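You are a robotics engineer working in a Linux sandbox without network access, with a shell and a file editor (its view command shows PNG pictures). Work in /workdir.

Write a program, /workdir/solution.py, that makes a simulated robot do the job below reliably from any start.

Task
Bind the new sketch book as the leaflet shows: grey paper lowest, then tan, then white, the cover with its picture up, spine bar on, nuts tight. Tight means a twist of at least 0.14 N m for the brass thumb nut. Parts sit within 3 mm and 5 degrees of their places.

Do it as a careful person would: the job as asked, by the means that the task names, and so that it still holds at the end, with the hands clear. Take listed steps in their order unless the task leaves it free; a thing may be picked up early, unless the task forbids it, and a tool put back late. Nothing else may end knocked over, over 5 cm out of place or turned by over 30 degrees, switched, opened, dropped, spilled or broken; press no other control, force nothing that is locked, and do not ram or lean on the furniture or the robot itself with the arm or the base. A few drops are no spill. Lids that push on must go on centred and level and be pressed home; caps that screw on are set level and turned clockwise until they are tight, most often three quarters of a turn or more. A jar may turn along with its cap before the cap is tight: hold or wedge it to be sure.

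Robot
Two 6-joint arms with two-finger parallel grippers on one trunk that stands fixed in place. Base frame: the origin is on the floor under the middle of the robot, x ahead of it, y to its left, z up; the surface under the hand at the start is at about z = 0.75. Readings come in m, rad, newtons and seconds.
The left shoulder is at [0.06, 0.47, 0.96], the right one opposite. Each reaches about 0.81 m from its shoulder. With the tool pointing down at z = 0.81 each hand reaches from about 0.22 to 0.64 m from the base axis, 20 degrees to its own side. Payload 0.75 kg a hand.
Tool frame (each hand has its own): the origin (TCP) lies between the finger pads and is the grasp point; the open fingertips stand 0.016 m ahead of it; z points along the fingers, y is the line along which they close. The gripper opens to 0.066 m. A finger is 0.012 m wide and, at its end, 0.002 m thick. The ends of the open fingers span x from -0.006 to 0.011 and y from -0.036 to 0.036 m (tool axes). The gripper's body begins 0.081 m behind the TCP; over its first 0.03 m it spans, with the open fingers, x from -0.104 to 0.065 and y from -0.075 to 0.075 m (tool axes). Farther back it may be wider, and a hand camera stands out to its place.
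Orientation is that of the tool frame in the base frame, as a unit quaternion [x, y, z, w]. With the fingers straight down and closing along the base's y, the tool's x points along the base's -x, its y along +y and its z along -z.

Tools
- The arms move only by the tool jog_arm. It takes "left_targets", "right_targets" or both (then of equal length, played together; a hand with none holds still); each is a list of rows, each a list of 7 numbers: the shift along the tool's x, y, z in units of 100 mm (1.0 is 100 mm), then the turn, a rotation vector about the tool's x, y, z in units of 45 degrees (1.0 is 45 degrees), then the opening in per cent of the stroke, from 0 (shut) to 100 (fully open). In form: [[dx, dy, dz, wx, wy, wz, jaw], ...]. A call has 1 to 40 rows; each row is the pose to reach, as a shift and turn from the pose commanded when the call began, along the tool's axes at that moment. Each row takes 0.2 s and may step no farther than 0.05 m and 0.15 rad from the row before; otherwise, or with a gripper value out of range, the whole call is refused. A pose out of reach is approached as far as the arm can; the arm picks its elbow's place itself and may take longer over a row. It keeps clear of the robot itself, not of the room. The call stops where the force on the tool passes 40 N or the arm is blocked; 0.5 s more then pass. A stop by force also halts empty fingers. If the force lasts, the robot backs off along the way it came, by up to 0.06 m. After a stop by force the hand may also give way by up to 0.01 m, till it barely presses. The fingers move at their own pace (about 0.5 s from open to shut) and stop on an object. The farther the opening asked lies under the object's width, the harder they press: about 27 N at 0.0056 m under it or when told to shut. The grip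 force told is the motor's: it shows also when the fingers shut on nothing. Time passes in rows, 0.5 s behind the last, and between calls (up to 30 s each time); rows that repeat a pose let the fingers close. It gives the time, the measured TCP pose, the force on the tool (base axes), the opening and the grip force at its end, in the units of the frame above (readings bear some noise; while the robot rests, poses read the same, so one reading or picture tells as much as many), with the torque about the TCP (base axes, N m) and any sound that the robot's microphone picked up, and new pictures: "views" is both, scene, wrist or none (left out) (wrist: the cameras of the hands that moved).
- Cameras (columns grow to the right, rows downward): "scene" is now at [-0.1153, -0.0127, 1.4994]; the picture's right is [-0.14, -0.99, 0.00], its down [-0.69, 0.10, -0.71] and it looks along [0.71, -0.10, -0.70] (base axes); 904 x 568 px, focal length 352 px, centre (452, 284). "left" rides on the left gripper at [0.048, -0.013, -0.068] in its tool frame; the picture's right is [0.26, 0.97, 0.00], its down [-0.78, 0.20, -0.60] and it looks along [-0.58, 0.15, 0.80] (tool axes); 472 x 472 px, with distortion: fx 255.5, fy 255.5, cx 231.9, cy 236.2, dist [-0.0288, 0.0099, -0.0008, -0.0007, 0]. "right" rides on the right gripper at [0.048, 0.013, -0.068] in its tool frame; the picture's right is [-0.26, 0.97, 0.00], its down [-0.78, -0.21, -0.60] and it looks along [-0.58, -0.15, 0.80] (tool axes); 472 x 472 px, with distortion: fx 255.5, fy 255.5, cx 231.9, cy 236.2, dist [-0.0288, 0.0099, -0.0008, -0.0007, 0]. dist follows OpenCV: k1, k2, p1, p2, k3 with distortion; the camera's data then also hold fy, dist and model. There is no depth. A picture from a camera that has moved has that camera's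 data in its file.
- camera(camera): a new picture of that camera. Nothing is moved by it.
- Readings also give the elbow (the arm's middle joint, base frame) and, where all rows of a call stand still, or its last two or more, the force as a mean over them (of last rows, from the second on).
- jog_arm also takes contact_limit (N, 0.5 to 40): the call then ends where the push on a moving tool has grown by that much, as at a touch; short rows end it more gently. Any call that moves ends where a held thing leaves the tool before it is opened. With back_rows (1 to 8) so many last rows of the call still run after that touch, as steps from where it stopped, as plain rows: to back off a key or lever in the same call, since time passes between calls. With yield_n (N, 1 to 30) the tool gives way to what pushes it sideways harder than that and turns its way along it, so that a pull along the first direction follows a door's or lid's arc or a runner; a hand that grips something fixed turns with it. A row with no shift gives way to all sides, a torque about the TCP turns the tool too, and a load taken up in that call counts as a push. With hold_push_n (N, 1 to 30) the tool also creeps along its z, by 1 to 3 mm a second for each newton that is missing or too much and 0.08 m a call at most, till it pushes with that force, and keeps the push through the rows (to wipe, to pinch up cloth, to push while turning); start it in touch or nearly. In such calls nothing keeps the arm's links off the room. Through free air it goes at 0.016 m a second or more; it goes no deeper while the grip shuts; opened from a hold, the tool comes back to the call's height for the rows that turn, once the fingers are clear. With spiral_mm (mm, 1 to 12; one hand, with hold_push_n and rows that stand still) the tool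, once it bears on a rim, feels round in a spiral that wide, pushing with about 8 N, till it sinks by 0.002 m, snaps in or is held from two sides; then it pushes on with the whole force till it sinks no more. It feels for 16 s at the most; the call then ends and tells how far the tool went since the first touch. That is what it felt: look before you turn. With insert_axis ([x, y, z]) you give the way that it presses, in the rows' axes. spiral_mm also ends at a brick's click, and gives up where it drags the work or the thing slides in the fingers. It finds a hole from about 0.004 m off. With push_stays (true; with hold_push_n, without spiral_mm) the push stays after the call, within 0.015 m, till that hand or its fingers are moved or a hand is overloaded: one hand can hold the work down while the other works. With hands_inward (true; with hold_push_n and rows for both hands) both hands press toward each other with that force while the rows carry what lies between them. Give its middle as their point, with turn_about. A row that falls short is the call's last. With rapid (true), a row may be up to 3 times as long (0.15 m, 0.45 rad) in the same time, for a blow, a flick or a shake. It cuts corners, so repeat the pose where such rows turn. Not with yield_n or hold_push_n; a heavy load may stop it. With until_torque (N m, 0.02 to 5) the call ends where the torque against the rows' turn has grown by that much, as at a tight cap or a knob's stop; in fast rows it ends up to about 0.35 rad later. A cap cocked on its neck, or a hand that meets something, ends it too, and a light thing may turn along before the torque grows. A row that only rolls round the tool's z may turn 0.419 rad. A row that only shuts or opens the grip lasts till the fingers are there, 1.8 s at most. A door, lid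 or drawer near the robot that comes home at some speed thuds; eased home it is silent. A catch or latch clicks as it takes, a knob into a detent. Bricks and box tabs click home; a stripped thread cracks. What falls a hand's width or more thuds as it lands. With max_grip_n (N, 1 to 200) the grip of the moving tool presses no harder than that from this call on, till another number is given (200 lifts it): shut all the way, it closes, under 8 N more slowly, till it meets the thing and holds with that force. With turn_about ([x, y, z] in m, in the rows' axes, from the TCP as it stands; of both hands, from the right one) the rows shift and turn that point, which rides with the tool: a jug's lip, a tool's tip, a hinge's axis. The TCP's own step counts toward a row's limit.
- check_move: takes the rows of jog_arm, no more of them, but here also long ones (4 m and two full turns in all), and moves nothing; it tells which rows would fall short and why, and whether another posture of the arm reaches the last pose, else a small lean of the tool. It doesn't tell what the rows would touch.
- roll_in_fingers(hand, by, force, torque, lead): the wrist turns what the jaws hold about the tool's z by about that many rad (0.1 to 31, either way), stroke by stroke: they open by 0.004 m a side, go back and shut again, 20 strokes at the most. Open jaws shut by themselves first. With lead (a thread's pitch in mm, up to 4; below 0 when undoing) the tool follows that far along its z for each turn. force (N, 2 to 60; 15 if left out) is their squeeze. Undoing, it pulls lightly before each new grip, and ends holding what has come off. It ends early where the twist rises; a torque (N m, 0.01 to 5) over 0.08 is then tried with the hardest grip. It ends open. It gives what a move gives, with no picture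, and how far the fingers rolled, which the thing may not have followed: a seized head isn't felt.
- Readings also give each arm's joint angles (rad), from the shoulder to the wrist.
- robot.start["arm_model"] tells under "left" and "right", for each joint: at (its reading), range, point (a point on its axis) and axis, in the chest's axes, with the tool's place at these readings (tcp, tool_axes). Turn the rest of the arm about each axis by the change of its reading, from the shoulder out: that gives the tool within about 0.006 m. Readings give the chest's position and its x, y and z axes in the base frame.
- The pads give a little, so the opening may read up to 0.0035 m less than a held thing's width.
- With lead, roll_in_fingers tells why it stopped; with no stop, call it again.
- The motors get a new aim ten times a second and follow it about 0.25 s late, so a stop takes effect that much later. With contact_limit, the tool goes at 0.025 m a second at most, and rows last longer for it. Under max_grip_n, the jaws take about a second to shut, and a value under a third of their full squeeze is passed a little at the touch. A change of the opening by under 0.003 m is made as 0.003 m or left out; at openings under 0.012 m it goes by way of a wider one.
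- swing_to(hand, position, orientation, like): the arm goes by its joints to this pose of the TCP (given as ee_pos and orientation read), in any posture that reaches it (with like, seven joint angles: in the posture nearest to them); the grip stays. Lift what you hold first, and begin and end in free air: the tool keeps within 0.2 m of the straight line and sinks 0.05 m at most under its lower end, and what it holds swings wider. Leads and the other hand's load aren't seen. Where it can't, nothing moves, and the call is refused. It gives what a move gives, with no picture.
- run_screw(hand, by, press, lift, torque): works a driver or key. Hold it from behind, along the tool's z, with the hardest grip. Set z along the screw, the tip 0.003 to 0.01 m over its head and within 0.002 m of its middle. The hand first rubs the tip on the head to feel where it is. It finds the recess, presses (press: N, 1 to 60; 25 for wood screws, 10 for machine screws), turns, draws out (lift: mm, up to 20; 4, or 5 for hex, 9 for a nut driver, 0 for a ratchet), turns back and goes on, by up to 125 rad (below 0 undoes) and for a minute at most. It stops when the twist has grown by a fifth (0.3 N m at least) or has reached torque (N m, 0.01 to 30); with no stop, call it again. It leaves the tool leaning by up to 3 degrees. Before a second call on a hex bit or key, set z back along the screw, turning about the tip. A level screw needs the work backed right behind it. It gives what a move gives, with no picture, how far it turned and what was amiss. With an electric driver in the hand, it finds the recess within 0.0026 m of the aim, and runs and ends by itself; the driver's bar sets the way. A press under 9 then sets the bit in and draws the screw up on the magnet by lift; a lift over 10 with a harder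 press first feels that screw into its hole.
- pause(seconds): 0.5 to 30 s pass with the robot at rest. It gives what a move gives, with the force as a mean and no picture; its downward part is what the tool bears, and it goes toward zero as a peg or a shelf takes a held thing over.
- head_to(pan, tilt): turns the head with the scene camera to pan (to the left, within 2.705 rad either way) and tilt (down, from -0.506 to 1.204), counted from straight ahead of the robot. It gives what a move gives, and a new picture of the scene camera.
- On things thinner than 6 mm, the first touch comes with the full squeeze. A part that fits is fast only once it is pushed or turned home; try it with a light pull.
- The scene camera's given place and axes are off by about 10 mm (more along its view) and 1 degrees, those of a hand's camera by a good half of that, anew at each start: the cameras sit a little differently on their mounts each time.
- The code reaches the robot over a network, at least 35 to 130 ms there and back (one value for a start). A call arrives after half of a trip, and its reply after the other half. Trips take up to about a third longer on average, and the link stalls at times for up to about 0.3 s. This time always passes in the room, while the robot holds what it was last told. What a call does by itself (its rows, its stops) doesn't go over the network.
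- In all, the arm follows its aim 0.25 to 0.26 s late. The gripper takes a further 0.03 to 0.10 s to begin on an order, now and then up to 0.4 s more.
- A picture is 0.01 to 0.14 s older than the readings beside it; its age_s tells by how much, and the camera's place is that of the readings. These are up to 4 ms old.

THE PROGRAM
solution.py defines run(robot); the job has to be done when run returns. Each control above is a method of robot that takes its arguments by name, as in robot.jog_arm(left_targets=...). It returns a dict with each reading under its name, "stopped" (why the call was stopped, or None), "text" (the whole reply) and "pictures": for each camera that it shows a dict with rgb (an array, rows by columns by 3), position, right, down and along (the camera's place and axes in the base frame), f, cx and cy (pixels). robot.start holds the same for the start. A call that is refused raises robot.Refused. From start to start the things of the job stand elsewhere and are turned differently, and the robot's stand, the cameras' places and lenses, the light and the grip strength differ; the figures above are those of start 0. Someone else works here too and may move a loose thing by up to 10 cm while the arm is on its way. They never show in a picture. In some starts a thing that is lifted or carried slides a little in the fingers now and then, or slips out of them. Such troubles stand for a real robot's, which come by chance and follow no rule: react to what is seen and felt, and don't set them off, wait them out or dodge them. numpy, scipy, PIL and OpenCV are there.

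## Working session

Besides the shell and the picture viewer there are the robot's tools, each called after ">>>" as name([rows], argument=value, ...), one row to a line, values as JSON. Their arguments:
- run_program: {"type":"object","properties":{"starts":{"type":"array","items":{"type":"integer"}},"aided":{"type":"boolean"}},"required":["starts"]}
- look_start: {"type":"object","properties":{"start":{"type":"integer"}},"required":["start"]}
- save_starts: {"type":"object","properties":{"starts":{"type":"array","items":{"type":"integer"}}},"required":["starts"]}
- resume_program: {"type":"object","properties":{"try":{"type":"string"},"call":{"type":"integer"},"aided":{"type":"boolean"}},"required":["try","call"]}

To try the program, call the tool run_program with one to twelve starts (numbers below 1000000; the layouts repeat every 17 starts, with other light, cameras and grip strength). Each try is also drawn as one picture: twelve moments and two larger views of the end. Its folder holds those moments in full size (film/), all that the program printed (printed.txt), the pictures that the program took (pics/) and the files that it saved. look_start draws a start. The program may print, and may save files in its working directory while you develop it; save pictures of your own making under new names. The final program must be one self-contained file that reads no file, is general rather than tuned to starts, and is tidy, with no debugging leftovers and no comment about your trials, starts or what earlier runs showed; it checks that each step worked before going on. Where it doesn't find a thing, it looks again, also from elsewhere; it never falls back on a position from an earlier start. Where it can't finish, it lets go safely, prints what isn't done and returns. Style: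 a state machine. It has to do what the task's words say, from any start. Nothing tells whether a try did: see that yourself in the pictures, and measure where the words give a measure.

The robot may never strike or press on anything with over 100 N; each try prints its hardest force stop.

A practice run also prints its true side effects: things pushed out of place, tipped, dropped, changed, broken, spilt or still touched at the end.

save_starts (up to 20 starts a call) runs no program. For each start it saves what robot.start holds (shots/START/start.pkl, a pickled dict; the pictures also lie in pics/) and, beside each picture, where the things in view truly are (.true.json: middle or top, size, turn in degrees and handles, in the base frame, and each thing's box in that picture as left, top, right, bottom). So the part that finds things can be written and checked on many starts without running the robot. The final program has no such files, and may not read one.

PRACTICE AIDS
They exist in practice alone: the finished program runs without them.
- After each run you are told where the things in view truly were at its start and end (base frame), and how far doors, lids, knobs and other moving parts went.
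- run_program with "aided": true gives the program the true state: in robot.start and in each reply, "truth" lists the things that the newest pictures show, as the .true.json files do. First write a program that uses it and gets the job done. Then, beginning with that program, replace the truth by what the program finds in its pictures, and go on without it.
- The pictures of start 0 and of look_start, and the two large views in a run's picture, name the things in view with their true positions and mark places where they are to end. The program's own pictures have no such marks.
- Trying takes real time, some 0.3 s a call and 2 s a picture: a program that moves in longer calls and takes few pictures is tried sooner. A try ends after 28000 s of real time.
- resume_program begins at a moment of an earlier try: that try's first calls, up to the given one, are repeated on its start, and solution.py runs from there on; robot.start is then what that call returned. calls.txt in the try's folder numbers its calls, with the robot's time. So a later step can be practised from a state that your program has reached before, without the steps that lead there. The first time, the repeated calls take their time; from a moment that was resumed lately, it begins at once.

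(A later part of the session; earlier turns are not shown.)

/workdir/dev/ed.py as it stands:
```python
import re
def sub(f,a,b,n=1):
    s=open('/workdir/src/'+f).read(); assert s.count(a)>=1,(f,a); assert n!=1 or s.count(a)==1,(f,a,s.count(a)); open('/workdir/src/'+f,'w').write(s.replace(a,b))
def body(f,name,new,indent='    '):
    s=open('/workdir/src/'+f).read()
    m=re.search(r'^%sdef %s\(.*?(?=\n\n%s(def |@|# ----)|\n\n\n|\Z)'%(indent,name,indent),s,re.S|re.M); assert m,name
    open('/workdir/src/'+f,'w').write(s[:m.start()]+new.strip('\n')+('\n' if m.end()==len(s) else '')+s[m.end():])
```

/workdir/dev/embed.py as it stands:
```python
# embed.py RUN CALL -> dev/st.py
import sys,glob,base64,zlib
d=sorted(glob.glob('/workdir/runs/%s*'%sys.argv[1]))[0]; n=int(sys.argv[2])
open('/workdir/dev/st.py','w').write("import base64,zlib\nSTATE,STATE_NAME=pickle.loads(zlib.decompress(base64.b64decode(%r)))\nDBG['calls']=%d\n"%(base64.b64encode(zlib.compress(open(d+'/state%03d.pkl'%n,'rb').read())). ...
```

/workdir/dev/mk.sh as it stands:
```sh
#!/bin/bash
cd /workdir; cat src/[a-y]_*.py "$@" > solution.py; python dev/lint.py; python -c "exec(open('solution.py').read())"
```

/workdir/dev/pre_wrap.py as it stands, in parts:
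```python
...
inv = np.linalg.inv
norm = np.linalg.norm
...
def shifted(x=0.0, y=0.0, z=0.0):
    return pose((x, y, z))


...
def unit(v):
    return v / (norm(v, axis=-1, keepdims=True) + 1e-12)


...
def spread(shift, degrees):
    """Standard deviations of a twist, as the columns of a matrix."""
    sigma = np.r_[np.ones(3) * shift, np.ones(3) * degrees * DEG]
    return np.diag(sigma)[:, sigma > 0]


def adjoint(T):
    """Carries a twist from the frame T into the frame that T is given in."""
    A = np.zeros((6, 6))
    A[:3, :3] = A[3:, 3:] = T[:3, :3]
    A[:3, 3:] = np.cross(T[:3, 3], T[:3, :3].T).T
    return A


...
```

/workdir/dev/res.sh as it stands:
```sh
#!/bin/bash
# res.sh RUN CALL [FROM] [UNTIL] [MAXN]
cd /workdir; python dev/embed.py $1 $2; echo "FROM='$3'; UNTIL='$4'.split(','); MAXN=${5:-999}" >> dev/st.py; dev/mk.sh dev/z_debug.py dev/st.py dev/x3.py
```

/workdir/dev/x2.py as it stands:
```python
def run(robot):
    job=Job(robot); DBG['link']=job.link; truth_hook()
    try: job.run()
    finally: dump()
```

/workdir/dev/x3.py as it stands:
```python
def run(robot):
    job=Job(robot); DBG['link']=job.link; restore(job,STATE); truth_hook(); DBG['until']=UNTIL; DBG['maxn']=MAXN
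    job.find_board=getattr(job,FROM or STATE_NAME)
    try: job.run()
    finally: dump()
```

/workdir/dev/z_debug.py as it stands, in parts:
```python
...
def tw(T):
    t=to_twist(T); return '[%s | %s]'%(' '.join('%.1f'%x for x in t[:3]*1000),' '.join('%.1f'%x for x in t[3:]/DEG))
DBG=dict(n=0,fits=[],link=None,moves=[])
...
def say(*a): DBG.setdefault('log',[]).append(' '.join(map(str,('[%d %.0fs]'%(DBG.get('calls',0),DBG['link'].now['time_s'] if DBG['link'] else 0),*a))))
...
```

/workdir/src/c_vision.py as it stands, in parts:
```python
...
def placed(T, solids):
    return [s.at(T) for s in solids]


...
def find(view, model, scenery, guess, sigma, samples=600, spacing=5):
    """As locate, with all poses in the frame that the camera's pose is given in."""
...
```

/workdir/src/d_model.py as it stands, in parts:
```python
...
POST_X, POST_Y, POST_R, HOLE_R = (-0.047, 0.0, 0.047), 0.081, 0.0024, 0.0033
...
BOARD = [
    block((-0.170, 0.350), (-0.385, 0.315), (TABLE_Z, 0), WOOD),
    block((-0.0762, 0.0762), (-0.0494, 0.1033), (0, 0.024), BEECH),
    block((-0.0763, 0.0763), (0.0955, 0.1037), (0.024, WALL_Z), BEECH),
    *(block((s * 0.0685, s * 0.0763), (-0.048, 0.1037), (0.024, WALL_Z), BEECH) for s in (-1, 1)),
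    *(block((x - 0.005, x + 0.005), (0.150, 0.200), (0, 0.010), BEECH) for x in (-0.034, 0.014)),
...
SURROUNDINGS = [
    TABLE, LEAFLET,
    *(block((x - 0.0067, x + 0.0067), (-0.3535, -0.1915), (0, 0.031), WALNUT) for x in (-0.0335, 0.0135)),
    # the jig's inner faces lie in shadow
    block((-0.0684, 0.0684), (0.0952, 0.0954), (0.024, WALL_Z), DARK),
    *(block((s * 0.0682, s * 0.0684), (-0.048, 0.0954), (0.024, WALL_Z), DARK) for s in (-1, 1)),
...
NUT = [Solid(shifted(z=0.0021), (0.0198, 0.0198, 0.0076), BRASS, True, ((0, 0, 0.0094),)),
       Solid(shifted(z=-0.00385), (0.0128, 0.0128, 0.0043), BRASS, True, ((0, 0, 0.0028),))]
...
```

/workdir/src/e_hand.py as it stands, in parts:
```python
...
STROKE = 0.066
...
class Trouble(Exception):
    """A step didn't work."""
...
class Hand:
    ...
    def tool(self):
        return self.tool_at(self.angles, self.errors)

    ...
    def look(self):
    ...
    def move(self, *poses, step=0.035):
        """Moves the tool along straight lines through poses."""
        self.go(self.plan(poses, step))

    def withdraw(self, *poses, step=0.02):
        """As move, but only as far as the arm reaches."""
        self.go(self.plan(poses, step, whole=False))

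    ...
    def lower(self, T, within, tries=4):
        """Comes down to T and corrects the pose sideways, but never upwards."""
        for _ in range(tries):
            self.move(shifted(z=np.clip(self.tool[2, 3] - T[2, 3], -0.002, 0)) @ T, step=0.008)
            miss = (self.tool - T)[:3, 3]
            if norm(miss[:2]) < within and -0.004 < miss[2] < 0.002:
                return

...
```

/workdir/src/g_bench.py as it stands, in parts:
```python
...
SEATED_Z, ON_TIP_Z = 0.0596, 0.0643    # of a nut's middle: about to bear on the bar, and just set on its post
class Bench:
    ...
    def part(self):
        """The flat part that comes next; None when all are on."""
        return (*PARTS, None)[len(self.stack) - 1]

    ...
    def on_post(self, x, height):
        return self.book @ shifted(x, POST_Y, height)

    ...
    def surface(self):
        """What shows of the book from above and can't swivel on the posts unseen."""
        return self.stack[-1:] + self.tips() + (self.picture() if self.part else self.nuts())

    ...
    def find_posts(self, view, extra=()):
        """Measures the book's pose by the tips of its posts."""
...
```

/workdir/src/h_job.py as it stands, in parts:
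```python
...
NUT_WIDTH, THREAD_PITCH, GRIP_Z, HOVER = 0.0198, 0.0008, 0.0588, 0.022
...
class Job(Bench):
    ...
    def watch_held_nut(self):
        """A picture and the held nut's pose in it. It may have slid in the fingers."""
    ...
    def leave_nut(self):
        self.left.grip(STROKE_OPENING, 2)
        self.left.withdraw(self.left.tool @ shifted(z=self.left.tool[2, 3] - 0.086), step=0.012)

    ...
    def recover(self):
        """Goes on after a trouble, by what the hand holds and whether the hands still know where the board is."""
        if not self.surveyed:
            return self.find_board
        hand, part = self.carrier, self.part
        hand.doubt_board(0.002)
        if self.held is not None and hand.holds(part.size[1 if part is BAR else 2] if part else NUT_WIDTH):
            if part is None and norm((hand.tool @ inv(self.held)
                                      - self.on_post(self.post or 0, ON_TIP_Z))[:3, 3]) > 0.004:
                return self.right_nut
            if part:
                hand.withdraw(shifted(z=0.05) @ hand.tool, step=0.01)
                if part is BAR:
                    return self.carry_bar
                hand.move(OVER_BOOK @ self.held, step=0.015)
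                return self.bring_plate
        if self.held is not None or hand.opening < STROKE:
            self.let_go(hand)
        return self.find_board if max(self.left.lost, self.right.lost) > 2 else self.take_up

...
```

```bash
cd /workdir && cat > dev/e21.py <<'E'
exec(open('dev/ed.py').read())
body('h_job.py','lifts_book','''
    def lifts_book(self):
        """Whether the book has risen with the held nut, which shows that the nut has caught its post."""
        nut, tip = self.left.tool @ inv(self.held), shifted(self.post, POST_Y, ON_TIP_Z)
        fit = find(self.left.look(), self.surface(), BOARD + SURROUNDINGS + placed(nut, NUT),
                   shifted(z=0.003) @ self.book, adjoint(tip) @ spread([0.002, 0.002, 0.004], 1.5), 3000)
        rise, gap = (fit.place @ tip)[2, 3] - ON_TIP_Z, norm((nut - fit.place @ tip)[:3, 3])
        say('pull', tw(inv(self.book @ tip) @ fit.place @ tip), round(fit.share, 2), 'rise %.1f gap %.1f' % (rise * 1000, gap * 1000))
        return fit.share > 0.4 and rise > 0.002 and gap < 0.003
''')
body('h_job.py','seat_nut','''
    def seat_nut(self):
        """Steers the nut onto the tip of its post. A picture tells its miss best across the line of sight."""
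        hand, aim, presses = self.left, 0.008, []
        view, nut = self.watch_held_nut()
        self.find_posts(view, placed(nut, NUT))
        hand.move(self.on_post(self.post, ON_TIP_Z + HOVER) @ self.held, step=0.015)
        for _ in range(18):
            hand.move(self.on_post(self.post, ON_TIP_Z + aim) @ self.held, step=0.008)
            if presses and aim > 0 and self.lifts_book():
                hand.lower(presses[-1], 0.001)
                break
            view, nut = self.watch_held_nut()
            miss, sight = (nut - self.on_post(self.post, ON_TIP_Z))[:3, 3], unit((nut - view.pose)[:3, 3])
            say('nut-post', (miss * 1000).round(1), 'aim', aim * 1000, self.link.now['left_wrist_force'], 'across %.1f along %.1f' % (norm(np.cross(miss, sight)) * 1000, miss @ sight * 1000))
            if aim < 0:
                presses.append(hand.tool)
                if DBG.get('noaccept') and len(presses) < 7: miss = miss + 0.003 * np.cross(sight, Z) / norm(np.cross(sight, Z))  # dev
                off = math.hypot(norm(np.cross(miss, sight)), miss @ sight / 2)
                if off < min(0.0015 + 0.0001 * len(presses), 0.0022):
                    break
            stuck = aim < 0 and len(presses) % 3 == 0
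            aim = -0.002 if not stuck and norm(miss[:2]) < (0.004 if miss[2] < 0.003 else 0.0015) else 0.008
        else:
            raise Trouble("the nut doesn't go onto its post")
        self.heights[self.post], self.held = ON_TIP_Z, None
        self.leave_nut()
        return self.turn_nut
''')
E
python dev/e21.py; grep "== seat_nut" runs/059_start87/log.txt runs/059_start82/log.txt runs/059_start85/log.txt; dev/res.sh 059_start84 57 "" check_part,x 4
```

```text
runs/059_start87/log.txt:[249 345s] == seat_nut
runs/059_start87/log.txt:[442 598s] == seat_nut
runs/059_start87/log.txt:[707 980s] == seat_nut
runs/059_start82/log.txt:[288 392s] == seat_nut
runs/059_start82/log.txt:[425 598s] == seat_nut
runs/059_start82/log.txt:[566 813s] == seat_nut
runs/059_start85/log.txt:[187 257s] == seat_nut
runs/059_start85/log.txt:[305 432s] == seat_nut
runs/059_start85/log.txt:[423 606s] == seat_nut
```

```bash
cd /workdir && dev/res.sh 059_start84 57 "" find_bar 40
```

```text
(no output)
```

>>> resume_program(try="059_start84", call=57)

```text
start 84: the program ran to its end; ended at 172 s after 74 calls; force stops 0; side effects: none; picture: runs/062_start84/film.png
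truly, at the start (base frame, m): back cover with posts middle [0.425, 0.005, 0.804], turned -90.0 degrees; grey paper block middle [0.415, -0.245, 0.86], turned 162.0 degrees; tan paper block middle [0.415, -0.335, 0.86], turned 139.0 degrees; white paper block middle [0.415, -0.2, 0.86], turned 147.0 degrees; front cover with daisies middle [0.415, -0.288, 0.863], turned 90.0 degrees; spine bar middle [0.415, 0.18, 0.776], turned -90.0 degrees; brass thumb nut middle [0.386, 0.263, 0.769], turned 30.0 degrees; brass thumb nut middle [0.544, 0.106, 0.769], turned 160.0 degrees; brass thumb nut middle [0.322, 0.269, 0.769], turned 11.0 degrees; binding drawing board middle [0.515, -0.03, 0.773], turned -90.0 degrees; leaflet middle [0.672, -0.03, 0.895], turned -90.0 degrees
truly, at the end (base frame, m): back cover with posts middle [0.425, 0.006, 0.804], turned -90.0 degrees; grey paper block middle [0.424, 0.007, 0.792], turned -90.0 degrees; tan paper block middle [0.425, 0.008, 0.797], turned -91.0 degrees; white paper block middle [0.424, 0.007, 0.802], turned -90.0 degrees; front cover with daisies middle [0.424, 0.005, 0.806], turned -90.0 degrees; spine bar middle [0.415, 0.18, 0.776], turned -90.0 degrees; brass thumb nut middle [0.386, 0.263, 0.769], turned 30.0 degrees; brass thumb nut middle [0.544, 0.106, 0.769], turned 160.0 degrees; brass thumb nut middle [0.322, 0.269, 0.769], turned 11.0 degrees; binding drawing board middle [0.515, -0.03, 0.773], turned -90.0 degrees; leaflet middle [0.672, -0.03, 0.895], turned -90.0 degrees
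```

```bash
cd /workdir && grep -v "^    fit" runs/062_start84/log.txt | cut -c1-200
```

```text
[57 86s] == bring_plate
[58 86s] book [-0.5 -0.3 0.0 | -0.0 0.0 0.1] 0.82
[59 86s] in hand [-7.8 3.0 -2.6 | -0.2 0.1 3.6] 0.85 [ -50.3 -124.1    6. ]
[60 90s] == thread_part
[63 90s] tilt -12 2
[64 90s] holes [[3.2, -33.9, 25.5], [3.2, -34.4, 25.1], [3.2, -34.9, 24.6]] aim 5.0 aside [0. 0. 0.] [-2.5, -6.6, 3.0]
[66 92s] holes [[1.5, -1.8, 4.0], [1.5, -1.8, 2.5], [1.4, -1.9, 1.0]] aim 4.0 aside [0. 0. 0.] [-2.9, -6.9, 2.7]
[68 94s] holes [[0.9, -0.4, 4.5], [0.9, -0.5, 2.8], [0.8, -0.6, 1.2]] aim 3.0 aside [0. 0. 0.] [-1.7, -6.9, 2.9]
[70 95s] holes [[0.1, 0.6, 0.6], [0.1, 0.7, -1.2], [0.0, 0.7, -3.0]] aim -0.5 aside [0. 0. 0.] [-2.4, -6.3, 4.2]
[72 96s] holes [[0.6, -0.3, -2.5], [0.6, -0.4, -4.1], [0.5, -0.5, -5.8]] aim -4.4 aside [0. 0. 0.] [-0.7, -3.4, 3.6]
[74 97s] holes [[0.3, -0.5, -5.4], [0.3, -0.7, -7.1], [0.2, -0.8, -8.9]] aim -7.5 aside [0. 0. 0.] [-1.2, -5.2, 4.0]
[74 97s] == release_plate
[77 104s] == check_part
[78 104s] posts [-0.8 -0.1 0.0 | 0.0 0.0 -0.0] 0.74
[78 104s] seated [-0.9 -1.5 0.7 | 0.4 0.2 -1.1] 0.84
[78 104s] colour [198. 167. 113.] [np.float64(0.23), np.float64(0.76)]
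[78 104s] == take_plate
[81 107s] in rack [0.3 0.2 -0.2 | -0.1 0.0 0.1] 0.89
[83 111s] width 0.0042 33.3 [1.0 -0.4 1.1 | 0.1 0.0 -0.1]
[84 112s] == lift_plate
[85 115s] == carry_plate
[86 118s] == bring_plate
[87 118s] book [-0.6 -0.2 0.0 | 0.0 -0.0 0.0] 0.73
[88 118s] in hand [-7.8 2.4 -2.9 | -0.5 -0.7 3.9] 0.77 [ -49.6 -123.     4.5]
[89 122s] == thread_part
[91 122s] tilt -11 1
[92 122s] holes [[3.0, -32.6, 25.5], [3.0, -33.1, 24.7], [3.0, -33.6, 23.8]] aim 5.0 aside [0. 0. 0.] [-1.2, -5.7, 2.6]
[94 124s] holes [[0.2, -0.6, 3.4], [0.2, -0.4, 2.4], [0.1, -0.2, 1.4]] aim 4.0 aside [0. 0. 0.] [-1.5, -6.2, 3.9]
[96 126s] holes [[0.8, -0.6, -0.9], [0.8, -0.7, -1.5], [0.8, -0.8, -2.2]] aim -1.6 aside [0. 0. 0.] [-0.4, -6.2, 3.1]
[98 127s] holes [[0.9, 0.6, -5.2], [0.9, 0.4, -5.7], [0.9, 0.1, -6.2]] aim -5.9 aside [0. 0. 0.] [-1.9, -5.3, 3.8]
[98 127s] == release_plate
[101 134s] == check_part
[102 134s] posts [-0.5 0.0 0.0 | 0.0 -0.0 -0.0] 0.85
[102 134s] seated [-0.7 -0.5 0.8 | 0.1 0.1 -0.2] 0.99
[102 134s] colour [228. 227. 213.] [np.float64(0.15), np.float64(0.91)]
[102 134s] == take_plate
[106 138s] in rack [-0.3 -0.8 -1.1 | -0.7 0.3 0.0] 0.96
[108 142s] width 0.0021 33.1 [-0.1 -0.3 0.3 | 0.1 0.2 -0.0]
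[109 143s] == lift_plate
[110 146s] == carry_plate
[111 150s] == bring_plate
[112 150s] book [-0.4 0.0 0.0 | 0.0 -0.0 0.0] 0.9
[113 150s] in hand [-10.2 15.2 -3.1 | -0.6 0.3 1.0] 0.82 [ -33.4 -136.6    2.8]
[114 154s] == thread_part
[116 154s] tilt -11 1
[117 154s] holes [[2.1, -33.3, 24.0], [2.1, -33.4, 24.2], [2.1, -33.6, 24.3]] aim 5.0 aside [0. 0. 0.] [-2.8, -5.7, 3.4]
[119 156s] holes [[2.1, -0.6, 3.8], [2.1, -0.7, 3.1], [2.1, -0.9, 2.4]] aim 4.0 aside [0. 0. 0.] [-1.9, -6.2, 3.7]
[121 157s] holes [[0.5, 0.5, 4.0], [0.5, 0.5, 3.2], [0.5, 0.5, 2.4]] aim 3.0 aside [0. 0. 0.] [0.1, -1.3, 2.7]
[123 158s] holes [[-1.0, 0.6, 1.1], [-1.0, 0.8, 0.3], [-1.0, 1.0, -0.4]] aim -1.0 aside [0. 0. 0.] [1.3, 2.3, 3.3]
[125 160s] in hand [0.5 -0.4 2.0 | 0.6 -0.4 -0.1] 0.59 [ -34.4 -134.8    3.9]
[125 160s] in hand [0.5 -0.4 2.0 | 0.6 -0.4 -0.1] 0.59 [ -34.4 -134.8    3.9]
[125 160s] holes [[-1.0, 0.3, -0.3], [-1.0, 0.4, -1.0], [-1.0, 0.6, -1.7]] aim -3.9 aside [0. 0. 0.] [-1.0, -4.8, 4.7]
[127 164s] holes [[0.0, -0.5, -6.8], [0.0, -0.8, -7.8], [0.0, -1.0, -8.8]] aim -5.3 aside [-0.  0.  0.] [-1.5, -6.2, 3.6]
[127 164s] == release_plate
[130 172s] == check_part
[131 172s] posts [-0.3 0.3 0.0 | 0.0 -0.0 0.1] 0.7
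[131 172s] seated [-0.9 -1.6 0.1 | 0.2 0.0 -0.1] 0.92
[131 172s] colour [60. 61. 61.] [np.float64(0.2), np.float64(1.17)]
[131 172s] picture 187.9721 59.286858
```

```bash
cd /workdir && dev/res.sh 059_start87 442 "" tighten_nut,check_posts 4 && sed -i "s/^def run(robot):\n    job=Job(robot); DBG\['link'\]=job.link; restore/&/" solution.py && echo "DBG['noaccept']=True" >> solution.py
```

```text
(no output)
```

>>> resume_program(try="059_start87", call=442, aided=true)

```text
start 87: the program ran to its end; ended at 655 s after 47 calls; force stops 0; side effects: none; picture: runs/063_start87/film.png
truly, at the start (base frame, m): back cover with posts middle [0.525, 0.005, 0.804], turned -90.0 degrees; grey paper block middle [0.515, -0.245, 0.86], turned 165.0 degrees; tan paper block middle [0.515, -0.335, 0.86], turned 140.0 degrees; white paper block middle [0.515, -0.2, 0.86], turned 149.0 degrees; front cover with daisies middle [0.515, -0.288, 0.863], turned 90.0 degrees; spine bar middle [0.515, 0.18, 0.776], turned -90.0 degrees; brass thumb nut middle [0.56, 0.351, 0.756], turned 87.0 degrees; brass thumb nut middle [0.664, 0.227, 0.769], turned 48.0 degrees; brass thumb nut middle [0.408, 0.152, 0.769], turned 110.0 degrees; daisy card set middle [0.64, -0.707, 0.759], turned -93.0 degrees; binding drawing board middle [0.615, -0.03, 0.773], turned -90.0 degrees
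truly, at the end (base frame, m): back cover with posts middle [0.524, 0.006, 0.804], turned -90.0 degrees; grey paper block middle [0.525, 0.008, 0.792], turned -90.0 degrees; tan paper block middle [0.524, 0.009, 0.797], turned -90.0 degrees; white paper block middle [0.523, 0.009, 0.802], turned -90.0 degrees; front cover with daisies middle [0.523, 0.007, 0.806], turned -90.0 degrees; spine bar middle [0.523, 0.088, 0.811], turned -90.0 degrees; brass thumb nut middle [0.433, 0.246, 0.772], turned 60.0 degrees; brass thumb nut middle [0.571, 0.087, 0.821], turned 14.0 degrees; brass thumb nut middle [0.524, 0.087, 0.824], turned -82.0 degrees; binding drawing board middle [0.615, -0.029, 0.773], turned -90.0 degrees; leaflet middle [0.772, -0.029, 0.895], turned -90.0 degrees; daisy card set middle [0.64, -0.707, 0.759], turned -93.0 degrees; red paint tin middle [0.74, -0.707, 0.76], turned -87.0 degrees
```

```bash
cd /workdir && grep -v "^    fit" runs/063_start87/log.txt | grep -v "slid \[" | cut -c1-230 | head -60
```

```text
[442 598s] == seat_nut
[443 598s]      truth back[0.524, 0.005, 0.804] y-90.0 t0 spin[0.524, 0.086, 0.811] y-90.0 t0 bras[0.433, 0.246, 0.772] y60.0 t90 bras[0.571, 0.086, 0.821] y13.0 t0 bras[0.504, 0.102, 0.873] y132.0 t1
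[443 598s] posts [0.8 -0.1 0.0 | -0.0 0.0 1.0] 0.63
[446 600s]      truth back[0.524, 0.005, 0.804] y-90.0 t0 spin[0.524, 0.086, 0.811] y-90.0 t0 bras[0.433, 0.246, 0.772] y60.0 t90 bras[0.571, 0.086, 0.821] y13.0 t0 bras[0.525, 0.087, 0.833] y132.0 t1
[446 600s] nut-post [-1.6  0.6  7.7] aim 8.0 [2.3, -2.8, 2.8] across 3.7 along -7.0
[448 602s]      truth back[0.524, 0.005, 0.804] y-90.0 t0 spin[0.524, 0.086, 0.811] y-90.0 t0 bras[0.433, 0.246, 0.772] y60.0 t90 bras[0.571, 0.086, 0.821] y13.0 t0 bras[0.525, 0.087, 0.832] y132.0 t1
[448 602s] nut-post [-1.2  0.8  6.6] aim 8.0 [-11.0, 8.9, -0.2] across 3.1 along -6.0
[450 603s]      truth back[0.525, 0.005, 0.804] y-90.0 t0 spin[0.524, 0.087, 0.811] y-90.0 t0 bras[0.433, 0.246, 0.772] y60.0 t90 bras[0.572, 0.086, 0.821] y13.0 t0 bras[0.525, 0.086, 0.826] y134.0 t0
[450 603s] nut-post [-1.   0.2  1.7] aim -2.0 [-5.6, 3.7, 6.1] across 0.5 along -1.9
[452 604s]      truth back[0.525, 0.005, 0.804] y-90.0 t0 spin[0.525, 0.086, 0.811] y-90.0 t0 bras[0.433, 0.246, 0.772] y60.0 t90 bras[0.573, 0.086, 0.821] y13.0 t0 bras[0.526, 0.086, 0.826] y134.0 t0
[452 604s] nut-post [-0.7 -0.1  1.8] aim -2.0 [-17.4, 13.3, 6.7] across 0.8 along -1.7
[454 605s]      truth back[0.526, 0.004, 0.804] y-90.0 t0 spin[0.525, 0.085, 0.811] y-90.0 t0 bras[0.433, 0.246, 0.772] y60.0 t90 bras[0.573, 0.085, 0.821] y13.0 t0 bras[0.526, 0.085, 0.826] y132.0 t0
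[454 605s] nut-post [-0.4 -0.6  1.7] aim -2.0 [-17.3, 12.3, 7.0] across 1.3 along -1.3
[456 607s]      truth back[0.526, 0.005, 0.808] y-90.0 t3 spin[0.526, 0.085, 0.819] y-90.0 t3 bras[0.433, 0.246, 0.772] y60.0 t90 bras[0.574, 0.085, 0.828] y13.0 t3 bras[0.527, 0.085, 0.834] y127.0 t3
[456 607s] pull [2.1 -0.5 8.4 | -1.2 0.8 -0.4] 0.8 rise 8.4 gap 1.9
[461 611s] == turn_nut
[464 614s]      truth back[0.526, 0.004, 0.804] y-90.0 t0 spin[0.525, 0.085, 0.811] y-90.0 t0 bras[0.433, 0.246, 0.772] y60.0 t90 bras[0.573, 0.085, 0.821] y13.0 t0 bras[0.526, 0.085, 0.826] y125.0 t0
[464 614s] book [0.8 -1.3 0.0 | -0.0 0.0 1.0] 0.33
[464 614s]   post [1.5 0.2 -0.5 | 0.0 0.0 -0.0] 0.6 True
[464 614s] nut on post [ 1.1 79.7 64.3] 0
[466 616s]    low tip [ 1.4  0.5 61. ] lean 6.1 j6 -2.69 w 30.2 0.0 F [2.0, -0.4, 2.4] Tz -0.01
[468 618s]    shut tip [ 1.7  0.3 60.2] lean 6.2 j6 -2.69 w 19.6 16.6 F [7.4, -6.1, 9.0] Tz -0.02
[469 622s]    turned 5.38 firm 0 height 63.6 tip [ 0.2 -0.1 54.8] lean 5.8 j6 2.69 w 18.9 10.4 F [2.8, -2.1, 1.3] Tz 0.06
[471 625s] == turn_nut
[473 629s]      truth back[0.525, 0.005, 0.804] y-89.0 t0 spin[0.524, 0.086, 0.811] y-89.0 t0 bras[0.433, 0.246, 0.772] y60.0 t90 bras[0.572, 0.086, 0.821] y14.0 t0 bras[0.525, 0.086, 0.826] y-172.0 t0
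[473 629s] book [0.8 -1.3 0.0 | -0.0 0.0 1.0] 0.48
[473 629s]   post [0.1 -0.2 1.1 | -0.0 -0.0 0.0] 0.71 True
[473 629s] nut on post [-0.7 79.9 63.6] 0
[477 633s]    low tip [ 0.6  2.1 57.2] lean 6.0 j6 -2.69 w 29.6 0.0 F [-11.9, 8.9, -0.4] Tz 0.00
[479 634s]    shut tip [ 0.7  1.5 58.4] lean 6.0 j6 -2.68 w 19.4 13.9 F [-7.8, 5.0, 2.9] Tz 0.03
[480 639s]    turned 5.39 firm 0 height 62.9 tip [-0.1  1.6 54.8] lean 5.5 j6 2.71 w 18.7 12.0 F [6.4, -6.0, 4.4] Tz 0.02
[482 642s] == turn_nut
[484 645s]      truth back[0.524, 0.006, 0.804] y-90.0 t0 spin[0.523, 0.088, 0.811] y-90.0 t0 bras[0.433, 0.246, 0.772] y60.0 t90 bras[0.571, 0.087, 0.821] y13.0 t0 bras[0.524, 0.087, 0.825] y-127.0 t0
[484 645s] book [0.8 -0.6 0.0 | 0.0 0.0 1.0] 0.43
[484 645s]   post [0.1 0.4 1.2 | 0.0 -0.0 0.0] 0.73 True
[484 645s] nut on post [-0.9 81.2 62.9] 0
[485 647s]    low tip [-0.6  2.5 57. ] lean 5.6 j6 -2.70 w 29.6 0.1 F [-10.5, 8.8, -1.7] Tz 0.00
[486 648s]    shut tip [-0.4  1.7 55.3] lean 5.7 j6 -2.70 w 18.9 11.6 F [-8.7, 5.6, -0.1] Tz -0.03
[487 652s]    turned 5.38 firm 0 height 62.2 tip [ 0.3  1.1 55.4] lean 6.0 j6 2.69 w 18.9 11.3 F [5.8, -5.6, 1.1] Tz 0.05
```

```bash
cd /workdir && cat > dev/e22.py <<'E'
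exec(open('dev/ed.py').read())
sub('h_job.py','''            if part:
                hand.withdraw(shifted(z=0.05) @ hand.tool, step=0.01)
''','''            if part and part.name in self.rack:
                return self.lift_plate
            if part:
                hand.withdraw(shifted(z=0.05) @ hand.tool, step=0.01)
''')
sub('h_job.py','''        if self.held is not None or hand.opening < STROKE:
''','''        if self.held is not None or (hand.opening < STROKE and hand.tool[2, 3] < 0.2):
''')
sub('h_job.py','''                if DBG.get('noaccept') and len(presses) < 7: miss = miss + 0.003 * np.cross(sight, Z) / norm(np.cross(sight, Z))  # dev
''','')
E
python dev/e22.py; dev/mk.sh dev/z_debug.py dev/x2.py; cat dev/final.py | head -30
```

```text
import pickle,sys,glob
for d in sorted(sum((glob.glob('/workdir/runs/%s*'%a) for a in sys.argv[1:]),[])):
    try: t=pickle.load(open(d+'/truths.pkl','rb'))
    except Exception: continue
    last={}
    for k in sorted(t):
        b=[x for x in t[k] if x['name'][:4]=='back']
        if not b: continue
        for x in t[k]:
            if x['name'][:4] in('grey','tan ','whit','fron','spin','bind'): last[x['name'][:4]]=([round((p-q)*1000) for p,q in zip(x['centre'],b[0]['centre'])],x['yaw']-b[0]['yaw'])
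    print(d[-11:],last)
```

>>> run_program(starts=[93,94,95,96,97,98,99,100,101,102,103,104])

```text
start 93: the program ran to its end; ended at 818 s after 597 calls; force stops 0; side effects: none; picture: runs/064_start93/film.png
truly, at the start (base frame, m): back cover with posts middle [0.475, 0.005, 0.804], turned -90.0 degrees; grey paper block middle [0.465, -0.245, 0.86], turned 162.0 degrees; tan paper block middle [0.465, -0.335, 0.86], turned 140.0 degrees; white paper block middle [0.465, -0.2, 0.86], turned 148.0 degrees; front cover with daisies middle [0.465, -0.288, 0.863], turned 90.0 degrees; spine bar middle [0.465, 0.18, 0.776], turned -90.0 degrees; brass thumb nut middle [0.416, 0.314, 0.769], turned 146.0 degrees; brass thumb nut middle [0.334, 0.082, 0.769], turned 30.0 degrees; brass thumb nut middle [0.581, 0.276, 0.769], turned 149.0 degrees; binding drawing board middle [0.565, -0.03, 0.773], turned -90.0 degrees; leaflet middle [0.722, -0.03, 0.895], turned -90.0 degrees
truly, at the end (base frame, m): back cover with posts middle [0.475, 0.006, 0.804], turned -90.0 degrees; grey paper block middle [0.475, 0.008, 0.792], turned -90.0 degrees; tan paper block middle [0.476, 0.008, 0.797], turned -90.0 degrees; white paper block middle [0.477, 0.009, 0.802], turned -89.0 degrees; front cover with daisies middle [0.475, 0.007, 0.806], turned -91.0 degrees; spine bar middle [0.476, 0.088, 0.811], turned -90.0 degrees; brass thumb nut middle [0.523, 0.087, 0.821], turned -159.0 degrees; brass thumb nut middle [0.476, 0.087, 0.821], turned 37.0 degrees; brass thumb nut middle [0.429, 0.088, 0.821], turned 112.0 degrees; daisy card set middle [0.59, -0.707, 0.759], turned -93.0 degrees; red paint tin middle [0.69, -0.707, 0.76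], turned -87.0 degrees; binding drawing board middle [0.565, -0.029, 0.773], turned -90.0 degrees
The sketch book is bound.

start 94: the program ran to its end; ended at 887 s after 621 calls; force stops 0; side effects: none; picture: runs/064_start94/film.png
truly, at the start (base frame, m): back cover with posts middle [0.425, -0.045, 0.804], turned -90.0 degrees; grey paper block middle [0.415, -0.295, 0.86], turned 163.0 degrees; tan paper block middle [0.415, -0.385, 0.86], turned 139.0 degrees; white paper block middle [0.415, -0.25, 0.86], turned 147.0 degrees; front cover with daisies middle [0.415, -0.338, 0.863], turned 90.0 degrees; spine bar middle [0.415, 0.13, 0.776], turned -90.0 degrees; brass thumb nut middle [0.519, 0.258, 0.769], turned 148.0 degrees; brass thumb nut middle [0.529, 0.031, 0.769], turned -48.0 degrees; brass thumb nut middle [0.335, 0.058, 0.769], turned 4.0 degrees; binding drawing board middle [0.515, -0.08, 0.773], turned -90.0 degrees; leaflet middle [0.672, -0.08, 0.895], turned -90.0 degrees
truly, at the end (base frame, m): back cover with posts middle [0.423, -0.042, 0.804], turned -90.0 degrees; grey paper block middle [0.424, -0.041, 0.792], turned -90.0 degrees; tan paper block middle [0.425, -0.04, 0.797], turned -90.0 degrees; white paper block middle [0.422, -0.04, 0.802], turned -91.0 degrees; front cover with daisies middle [0.423, -0.042, 0.806], turned -90.0 degrees; spine bar middle [0.423, 0.039, 0.811], turned -90.0 degrees; brass thumb nut middle [0.377, 0.039, 0.821], turned 150.0 degrees; brass thumb nut middle [0.471, 0.039, 0.821], turned -27.0 degrees; brass thumb nut middle [0.424, 0.039, 0.821], turned 1.0 degrees; daisy card set middle [0.54, -0.757, 0.759], turned -93.0 degrees; binding drawing board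 middle [0.513, -0.078, 0.773], turned -90.0 degrees; red paint tin middle [0.64, -0.757, 0.76], turned -87.0 degrees
survey: the left camera doesn't find the board
wipe_plate: the grey paper had to be wiped into its place
The sketch book is bound.

start 95: the program ran to its end; ended at 856 s after 597 calls; force stops 0; side effects: none; picture: runs/064_start95/film.png
truly, at the start (base frame, m): back cover with posts middle [0.425, 0.005, 0.804], turned -90.0 degrees; grey paper block middle [0.415, -0.245, 0.86], turned 161.0 degrees; tan paper block middle [0.415, -0.335, 0.86], turned 138.0 degrees; white paper block middle [0.415, -0.2, 0.86], turned 146.0 degrees; front cover with daisies middle [0.415, -0.288, 0.863], turned 90.0 degrees; spine bar middle [0.415, 0.18, 0.776], turned -90.0 degrees; brass thumb nut middle [0.331, 0.315, 0.769], turned -77.0 degrees; brass thumb nut middle [0.49, 0.364, 0.756], turned -13.0 degrees; brass thumb nut middle [0.557, 0.277, 0.769], turned 32.0 degrees; binding drawing board middle [0.515, -0.03, 0.773], turned -90.0 degrees; leaflet middle [0.672, -0.03, 0.895], turned -90.0 degrees
truly, at the end (base frame, m): back cover with posts middle [0.423, 0.009, 0.804], turned -91.0 degrees; grey paper block middle [0.424, 0.01, 0.792], turned -91.0 degrees; tan paper block middle [0.423, 0.011, 0.797], turned -91.0 degrees; white paper block middle [0.425, 0.011, 0.802], turned -90.0 degrees; front cover with daisies middle [0.423, 0.008, 0.806], turned -91.0 degrees; spine bar middle [0.425, 0.09, 0.811], turned -91.0 degrees; brass thumb nut middle [0.471, 0.089, 0.821], turned -71.0 degrees; brass thumb nut middle [0.424, 0.09, 0.821], turned -34.0 degrees; brass thumb nut middle [0.377, 0.09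, 0.821], turned 2.0 degrees; daisy card set middle [0.54, -0.707, 0.759], turned -93.0 degrees; red paint tin middle [0.64, -0.707, 0.76], turned -87.0 degrees; binding drawing board middle [0.514, -0.027, 0.773], turned -90.0 degrees
The sketch book is bound.

start 96: the program ran to its end; ended at 899 s after 637 calls; force stops 0; side effects: none; picture: runs/064_start96/film.png
truly, at the start (base frame, m): back cover with posts middle [0.425, 0.055, 0.804], turned -90.0 degrees; grey paper block middle [0.415, -0.195, 0.86], turned 159.0 degrees; tan paper block middle [0.415, -0.285, 0.86], turned 137.0 degrees; white paper block middle [0.415, -0.15, 0.86], turned 145.0 degrees; front cover with daisies middle [0.415, -0.238, 0.863], turned 90.0 degrees; spine bar middle [0.415, 0.23, 0.776], turned -90.0 degrees; brass thumb nut middle [0.353, 0.359, 0.769], turned 59.0 degrees; brass thumb nut middle [0.497, 0.192, 0.769], turned -27.0 degrees; brass thumb nut middle [0.456, 0.358, 0.769], turned -6.0 degrees; binding drawing board middle [0.515, 0.02, 0.773], turned -90.0 degrees; leaflet middle [0.672, 0.02, 0.895], turned -90.0 degrees
truly, at the end (base frame, m): back cover with posts middle [0.425, 0.057, 0.804], turned -90.0 degrees; grey paper block middle [0.424, 0.059, 0.792], turned -90.0 degrees; tan paper block middle [0.425, 0.059, 0.797], turned -90.0 degrees; white paper block middle [0.424, 0.059, 0.802], turned -90.0 degrees; front cover with daisies middle [0.424, 0.057, 0.806], turned -90.0 degrees; spine bar middle [0.425, 0.138, 0.811], turned -90.0 degrees; brass thumb nut middle [0.378, 0.138, 0.821], turned -43.0 degrees; brass thumb nut middle [0.425, 0.138, 0.821], turned -118.0 degrees; brass thumb nut middle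 [0.472, 0.138, 0.821], turned -85.0 degrees; daisy card set middle [0.54, -0.657, 0.759], turned -93.0 degrees; red paint tin middle [0.64, -0.657, 0.76], turned -87.0 degrees; binding drawing board middle [0.514, 0.022, 0.773], turned -90.0 degrees
carry_nut: the left arm was stopped: stopped in row 5 (left hand): the held thing left the tool; the commanded pose is now the measured one
The sketch book is bound.

start 97: the program ran to its end; ended at 789 s after 579 calls; force stops 0; side effects: none; picture: runs/064_start97/film.png
truly, at the start (base frame, m): back cover with posts middle [0.475, 0.055, 0.804], turned -90.0 degrees; grey paper block middle [0.465, -0.195, 0.86], turned 162.0 degrees; tan paper block middle [0.465, -0.285, 0.86], turned 140.0 degrees; white paper block middle [0.465, -0.15, 0.86], turned 148.0 degrees; front cover with daisies middle [0.465, -0.238, 0.863], turned 90.0 degrees; spine bar middle [0.465, 0.23, 0.776], turned -90.0 degrees; brass thumb nut middle [0.528, 0.352, 0.769], turned -152.0 degrees; brass thumb nut middle [0.308, 0.177, 0.769], turned -160.0 degrees; brass thumb nut middle [0.512, 0.278, 0.769], turned 89.0 degrees; binding drawing board middle [0.565, 0.02, 0.773], turned -90.0 degrees; leaflet middle [0.722, 0.02, 0.895], turned -90.0 degrees
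truly, at the end (base frame, m): back cover with posts middle [0.473, 0.058, 0.804], turned -90.0 degrees; grey paper block middle [0.473, 0.06, 0.792], turned -90.0 degrees; tan paper block middle [0.472, 0.06, 0.797], turned -91.0 degrees; white paper block middle [0.475, 0.06, 0.802], turned -89.0 degrees; front cover with daisies middle [0.473, 0.058, 0.806], turned -90.0 degrees; spine bar middle [0.473, 0.14, 0.811], turned -90.0 degrees; brass thumb nut middle [0.52, 0.139, 0.821], turned 122.0 degrees; brass thumb nut middle [0.426, 0.139, 0.821], turned 151.0 degrees; brass thumb nut middle [0.473, 0.139, 0.821], turned 16.0 degrees; daisy card set middle [0.59, -0.657, 0.759], turned -93.0 degrees; red paint tin middle [0.69, -0.657, 0.76], turned -87.0 degrees; binding drawing board middle [0.563, 0.023, 0.773], turned -90.0 degrees
wipe_plate: the grey paper had to be wiped into its place
The sketch book is bound.

start 98: the program ran to its end; ended at 933 s after 659 calls; force stops 0; side effects: none; picture: runs/064_start98/film.png
truly, at the start (base frame, m): back cover with posts middle [0.475, 0.055, 0.804], turned -90.0 degrees; grey paper block middle [0.465, -0.195, 0.86], turned 163.0 degrees; tan paper block middle [0.465, -0.285, 0.86], turned 138.0 degrees; white paper block middle [0.465, -0.15, 0.86], turned 146.0 degrees; front cover with daisies middle [0.465, -0.238, 0.863], turned 90.0 degrees; spine bar middle [0.465, 0.23, 0.776], turned -90.0 degrees; brass thumb nut middle [0.496, 0.275, 0.769], turned 105.0 degrees; brass thumb nut middle [0.591, 0.108, 0.769], turned -78.0 degrees; brass thumb nut middle [0.555, 0.19, 0.769], turned 120.0 degrees; binding drawing board middle [0.565, 0.02, 0.773], turned -90.0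 degrees
truly, at the end (base frame, m): grey paper block middle [0.474, 0.058, 0.792], turned -91.0 degrees; tan paper block middle [0.475, 0.058, 0.797], turned -90.0 degrees; white paper block middle [0.474, 0.058, 0.802], turned -90.0 degrees; front cover with daisies middle [0.474, 0.056, 0.806], turned -90.0 degrees; spine bar middle [0.474, 0.137, 0.811], turned -90.0 degrees; brass thumb nut middle [0.521, 0.137, 0.821], turned 115.0 degrees; brass thumb nut middle [0.474, 0.137, 0.821], turned -147.0 degrees; brass thumb nut middle [0.427, 0.137, 0.821], turned 14.0 degrees; daisy card set middle [0.59, -0.657, 0.759], turned -93.0 degrees; red paint tin middle [0.69, -0.657, 0.76], turned -87.0 degrees; binding drawing board middle [0.565, 0.021, 0.773], turned -90.0 degrees
seat_nut: the nut isn't seen in the fingers
The sketch book is bound.

start 99: the program ran to its end; ended at 930 s after 621 calls; force stops 0; side effects: none; picture: runs/064_start99/film.png
truly, at the start (base frame, m): back cover with posts middle [0.475, 0.055, 0.804], turned -90.0 degrees; grey paper block middle [0.465, -0.195, 0.86], turned 163.0 degrees; tan paper block middle [0.465, -0.285, 0.86], turned 136.0 degrees; white paper block middle [0.465, -0.15, 0.86], turned 146.0 degrees; front cover with daisies middle [0.465, -0.238, 0.863], turned 90.0 degrees; spine bar middle [0.465, 0.23, 0.776], turned -90.0 degrees; brass thumb nut middle [0.291, 0.304, 0.76], turned 79.0 degrees; brass thumb nut middle [0.576, 0.158, 0.769], turned 21.0 degrees; brass thumb nut middle [0.632, 0.303, 0.769], turned -171.0 degrees; daisy card set middle [0.59, -0.657, 0.759], turned -93.0 degrees; red paint tin middle [0.69, -0.657, 0.76], turned -87.0 degrees; binding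 drawing board middle [0.565, 0.02, 0.773], turned -90.0 degrees
truly, at the end (base frame, m): grey paper block middle [0.475, 0.058, 0.792], turned -91.0 degrees; tan paper block middle [0.475, 0.058, 0.797], turned -90.0 degrees; white paper block middle [0.473, 0.059, 0.802], turned -91.0 degrees; front cover with daisies middle [0.474, 0.056, 0.806], turned -90.0 degrees; spine bar middle [0.475, 0.138, 0.811], turned -91.0 degrees; brass thumb nut middle [0.522, 0.137, 0.821], turned 30.0 degrees; brass thumb nut middle [0.428, 0.138, 0.821], turned 155.0 degrees; brass thumb nut middle [0.475, 0.137, 0.821], turned 131.0 degrees; daisy card set middle [0.59, -0.657, 0.759], turned -93.0 degrees; red paint tin middle [0.69, -0.657, 0.76], turned -87.0 degrees; binding drawing board middle [0.565, 0.021, 0.773], turned -90.0 degrees
study_nut: a nut isn't where it was seen
The sketch book is bound.

start 100: the program ran to its end; ended at 799 s after 560 calls; force stops 0; side effects: none; picture: runs/064_start100/film.png
truly, at the start (base frame, m): back cover with posts middle [0.425, -0.095, 0.804], turned -90.0 degrees; grey paper block middle [0.415, -0.345, 0.86], turned 161.0 degrees; tan paper block middle [0.415, -0.435, 0.86], turned 139.0 degrees; white paper block middle [0.415, -0.3, 0.86], turned 147.0 degrees; front cover with daisies middle [0.415, -0.388, 0.863], turned 90.0 degrees; spine bar middle [0.415, 0.08, 0.776], turned -90.0 degrees; brass thumb nut middle [0.399, 0.193, 0.769], turned -132.0 degrees; brass thumb nut middle [0.548, 0.192, 0.769], turned -8.0 degrees; brass thumb nut middle [0.271, 0.026, 0.769], turned 164.0 degrees; binding drawing board middle [0.515, -0.13, 0.773], turned -90.0 degrees; leaflet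 middle [0.672, -0.13, 0.895], turned -90.0 degrees
truly, at the end (base frame, m): back cover with posts middle [0.424, -0.093, 0.804], turned -91.0 degrees; grey paper block middle [0.424, -0.092, 0.792], turned -91.0 degrees; tan paper block middle [0.425, -0.092, 0.797], turned -91.0 degrees; white paper block middle [0.425, -0.092, 0.802], turned -91.0 degrees; front cover with daisies middle [0.424, -0.093, 0.806], turned -90.0 degrees; spine bar middle [0.424, -0.013, 0.811], turned -90.0 degrees; brass thumb nut middle [0.378, -0.012, 0.821], turned 140.0 degrees; brass thumb nut middle [0.425, -0.012, 0.821], turned -90.0 degrees; brass thumb nut middle [0.472, -0.013, 0.821], turned 70.0 degrees; binding drawing board middle [0.514, -0.128, 0.773], turned -90.0 degrees; leaflet middle [0.671, -0.129, 0.895], turned -90.0 degrees
wipe_plate: the grey paper had to be wiped into its place
The sketch book is bound.

start 101: the program ran to its end; ended at 796 s after 586 calls; force stops 0; side effects: none; picture: runs/064_start101/film.png
truly, at the start (base frame, m): back cover with posts middle [0.425, 0.005, 0.804], turned -90.0 degrees; grey paper block middle [0.415, -0.245, 0.86], turned 162.0 degrees; tan paper block middle [0.415, -0.335, 0.86], turned 139.0 degrees; white paper block middle [0.415, -0.2, 0.86], turned 147.0 degrees; front cover with daisies middle [0.415, -0.288, 0.863], turned 90.0 degrees; spine bar middle [0.415, 0.18, 0.776], turned -90.0 degrees; brass thumb nut middle [0.386, 0.263, 0.769], turned 30.0 degrees; brass thumb nut middle [0.544, 0.106, 0.769], turned 160.0 degrees; brass thumb nut middle [0.322, 0.269, 0.769], turned 11.0 degrees; binding drawing board middle [0.515, -0.03, 0.773], turned -90.0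 degrees; leaflet middle [0.672, -0.03, 0.895], turned -90.0 degrees
truly, at the end (base frame, m): grey paper block middle [0.424, 0.008, 0.792], turned -91.0 degrees; tan paper block middle [0.423, 0.009, 0.797], turned -91.0 degrees; white paper block middle [0.426, 0.009, 0.802], turned -90.0 degrees; front cover with daisies middle [0.425, 0.007, 0.806], turned -90.0 degrees; spine bar middle [0.425, 0.087, 0.811], turned -90.0 degrees; brass thumb nut middle [0.472, 0.087, 0.821], turned -38.0 degrees; brass thumb nut middle [0.425, 0.088, 0.821], turned 178.0 degrees; brass thumb nut middle [0.378, 0.088, 0.821], turned -59.0 degrees; daisy card set middle [0.54, -0.707, 0.759], turned -93.0 degrees; red paint tin middle [0.64, -0.707, 0.76], turned -87.0 degrees; binding drawing board middle [0.515, -0.029, 0.773], turned -90.0 degrees
wipe_plate: the grey paper had to be wiped into its place
The sketch book is bound.

start 102: the program ran to its end; ended at 750 s after 539 calls; force stops 0; side effects: none; picture: runs/064_start102/film.png
truly, at the start (base frame, m): back cover with posts middle [0.475, -0.045, 0.804], turned -90.0 degrees; grey paper block middle [0.465, -0.295, 0.86], turned 161.0 degrees; tan paper block middle [0.465, -0.385, 0.86], turned 139.0 degrees; white paper block middle [0.465, -0.25, 0.86], turned 147.0 degrees; front cover with daisies middle [0.465, -0.338, 0.863], turned 90.0 degrees; spine bar middle [0.465, 0.13, 0.776], turned -90.0 degrees; brass thumb nut middle [0.543, 0.226, 0.769], turned 48.0 degrees; brass thumb nut middle [0.502, 0.076, 0.769], turned -131.0 degrees; brass thumb nut middle [0.317, 0.269, 0.769], turned 124.0 degrees; daisy card set middle [0.59, -0.757, 0.759], turned -93.0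 degrees; binding drawing board middle [0.565, -0.08, 0.773], turned -90.0 degrees
truly, at the end (base frame, m): back cover with posts middle [0.475, -0.043, 0.804], turned -90.0 degrees; grey paper block middle [0.474, -0.041, 0.792], turned -90.0 degrees; tan paper block middle [0.473, -0.041, 0.797], turned -91.0 degrees; white paper block middle [0.475, -0.041, 0.802], turned -90.0 degrees; front cover with daisies middle [0.475, -0.043, 0.806], turned -90.0 degrees; spine bar middle [0.474, 0.039, 0.811], turned -90.0 degrees; brass thumb nut middle [0.475, 0.038, 0.821], turned 16.0 degrees; brass thumb nut middle [0.428, 0.038, 0.821], turned -112.0 degrees; brass thumb nut middle [0.522, 0.038, 0.821], turned 109.0 degrees; binding drawing board middle [0.565, -0.079, 0.773], turned -90.0 degrees
The sketch book is bound.

start 103: the program ran to its end; ended at 850 s after 627 calls; force stops 0; side effects: none; picture: runs/064_start103/film.png
truly, at the start (base frame, m): back cover with posts middle [0.425, -0.045, 0.804], turned -90.0 degrees; grey paper block middle [0.415, -0.295, 0.86], turned 161.0 degrees; tan paper block middle [0.415, -0.385, 0.86], turned 140.0 degrees; white paper block middle [0.415, -0.25, 0.86], turned 147.0 degrees; front cover with daisies middle [0.415, -0.338, 0.863], turned 90.0 degrees; spine bar middle [0.415, 0.13, 0.776], turned -90.0 degrees; brass thumb nut middle [0.387, 0.229, 0.769], turned -152.0 degrees; brass thumb nut middle [0.283, 0.224, 0.769], turned 30.0 degrees; brass thumb nut middle [0.513, 0.096, 0.769], turned -126.0 degrees; binding drawing board middle [0.515, -0.08, 0.773], turned -90.0 degrees; leaflet middle [0.672, -0.08, 0.895], turned -90.0 degrees
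truly, at the end (base frame, m): back cover with posts middle [0.425, -0.042, 0.804], turned -90.0 degrees; grey paper block middle [0.426, -0.04, 0.792], turned -90.0 degrees; tan paper block middle [0.424, -0.04, 0.797], turned -91.0 degrees; white paper block middle [0.426, -0.04, 0.802], turned -90.0 degrees; front cover with daisies middle [0.425, -0.041, 0.806], turned -90.0 degrees; spine bar middle [0.425, 0.04, 0.811], turned -90.0 degrees; brass thumb nut middle [0.425, 0.039, 0.821], turned -166.0 degrees; brass thumb nut middle [0.472, 0.039, 0.821], turned 9.0 degrees; brass thumb nut middle [0.378, 0.039, 0.821], turned 176.0 degrees; binding drawing board middle [0.515, -0.078, 0.773], turned -90.0 degrees; daisy card set middle [0.54, -0.757, 0.759], turned -93.0 degrees
seat_nut: the nut doesn't go onto its post
The sketch book is bound.

start 104: the program ran to its end; ended at 865 s after 634 calls; force stops 0; side effects: none; picture: runs/064_start104/film.png
truly, at the start (base frame, m): back cover with posts middle [0.525, 0.005, 0.804], turned -90.0 degrees; grey paper block middle [0.515, -0.245, 0.86], turned 165.0 degrees; tan paper block middle [0.515, -0.335, 0.86], turned 140.0 degrees; white paper block middle [0.515, -0.2, 0.86], turned 149.0 degrees; front cover with daisies middle [0.515, -0.288, 0.863], turned 90.0 degrees; spine bar middle [0.515, 0.18, 0.776], turned -90.0 degrees; brass thumb nut middle [0.56, 0.351, 0.756], turned 87.0 degrees; brass thumb nut middle [0.664, 0.227, 0.769], turned 48.0 degrees; brass thumb nut middle [0.408, 0.152, 0.769], turned 110.0 degrees; binding drawing board middle [0.615, -0.03, 0.773], turned -90.0 degrees; daisy card set middle [0.64, -0.707, 0.759], turned -93.0 degrees
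truly, at the end (base frame, m): back cover with posts middle [0.526, 0.007, 0.804], turned -90.0 degrees; grey paper block middle [0.527, 0.009, 0.792], turned -90.0 degrees; tan paper block middle [0.527, 0.009, 0.797], turned -90.0 degrees; white paper block middle [0.527, 0.009, 0.802], turned -90.0 degrees; front cover with daisies middle [0.527, 0.007, 0.806], turned -90.0 degrees; spine bar middle [0.525, 0.088, 0.811], turned -90.0 degrees; brass thumb nut middle [0.526, 0.088, 0.821], turned 113.0 degrees; brass thumb nut middle [0.479, 0.088, 0.821], turned 22.0 degrees; brass thumb nut middle [0.573, 0.088, 0.821], turned 114.0 degrees; daisy card set middle [0.64, -0.707, 0.759], turned -93.0 degrees; binding drawing board middle [0.616, -0.029, 0.773], turned -90.0 degrees; red paint tin middle [0.74, -0.707, 0.76], turned -87.0 degrees
The sketch book is bound.
```

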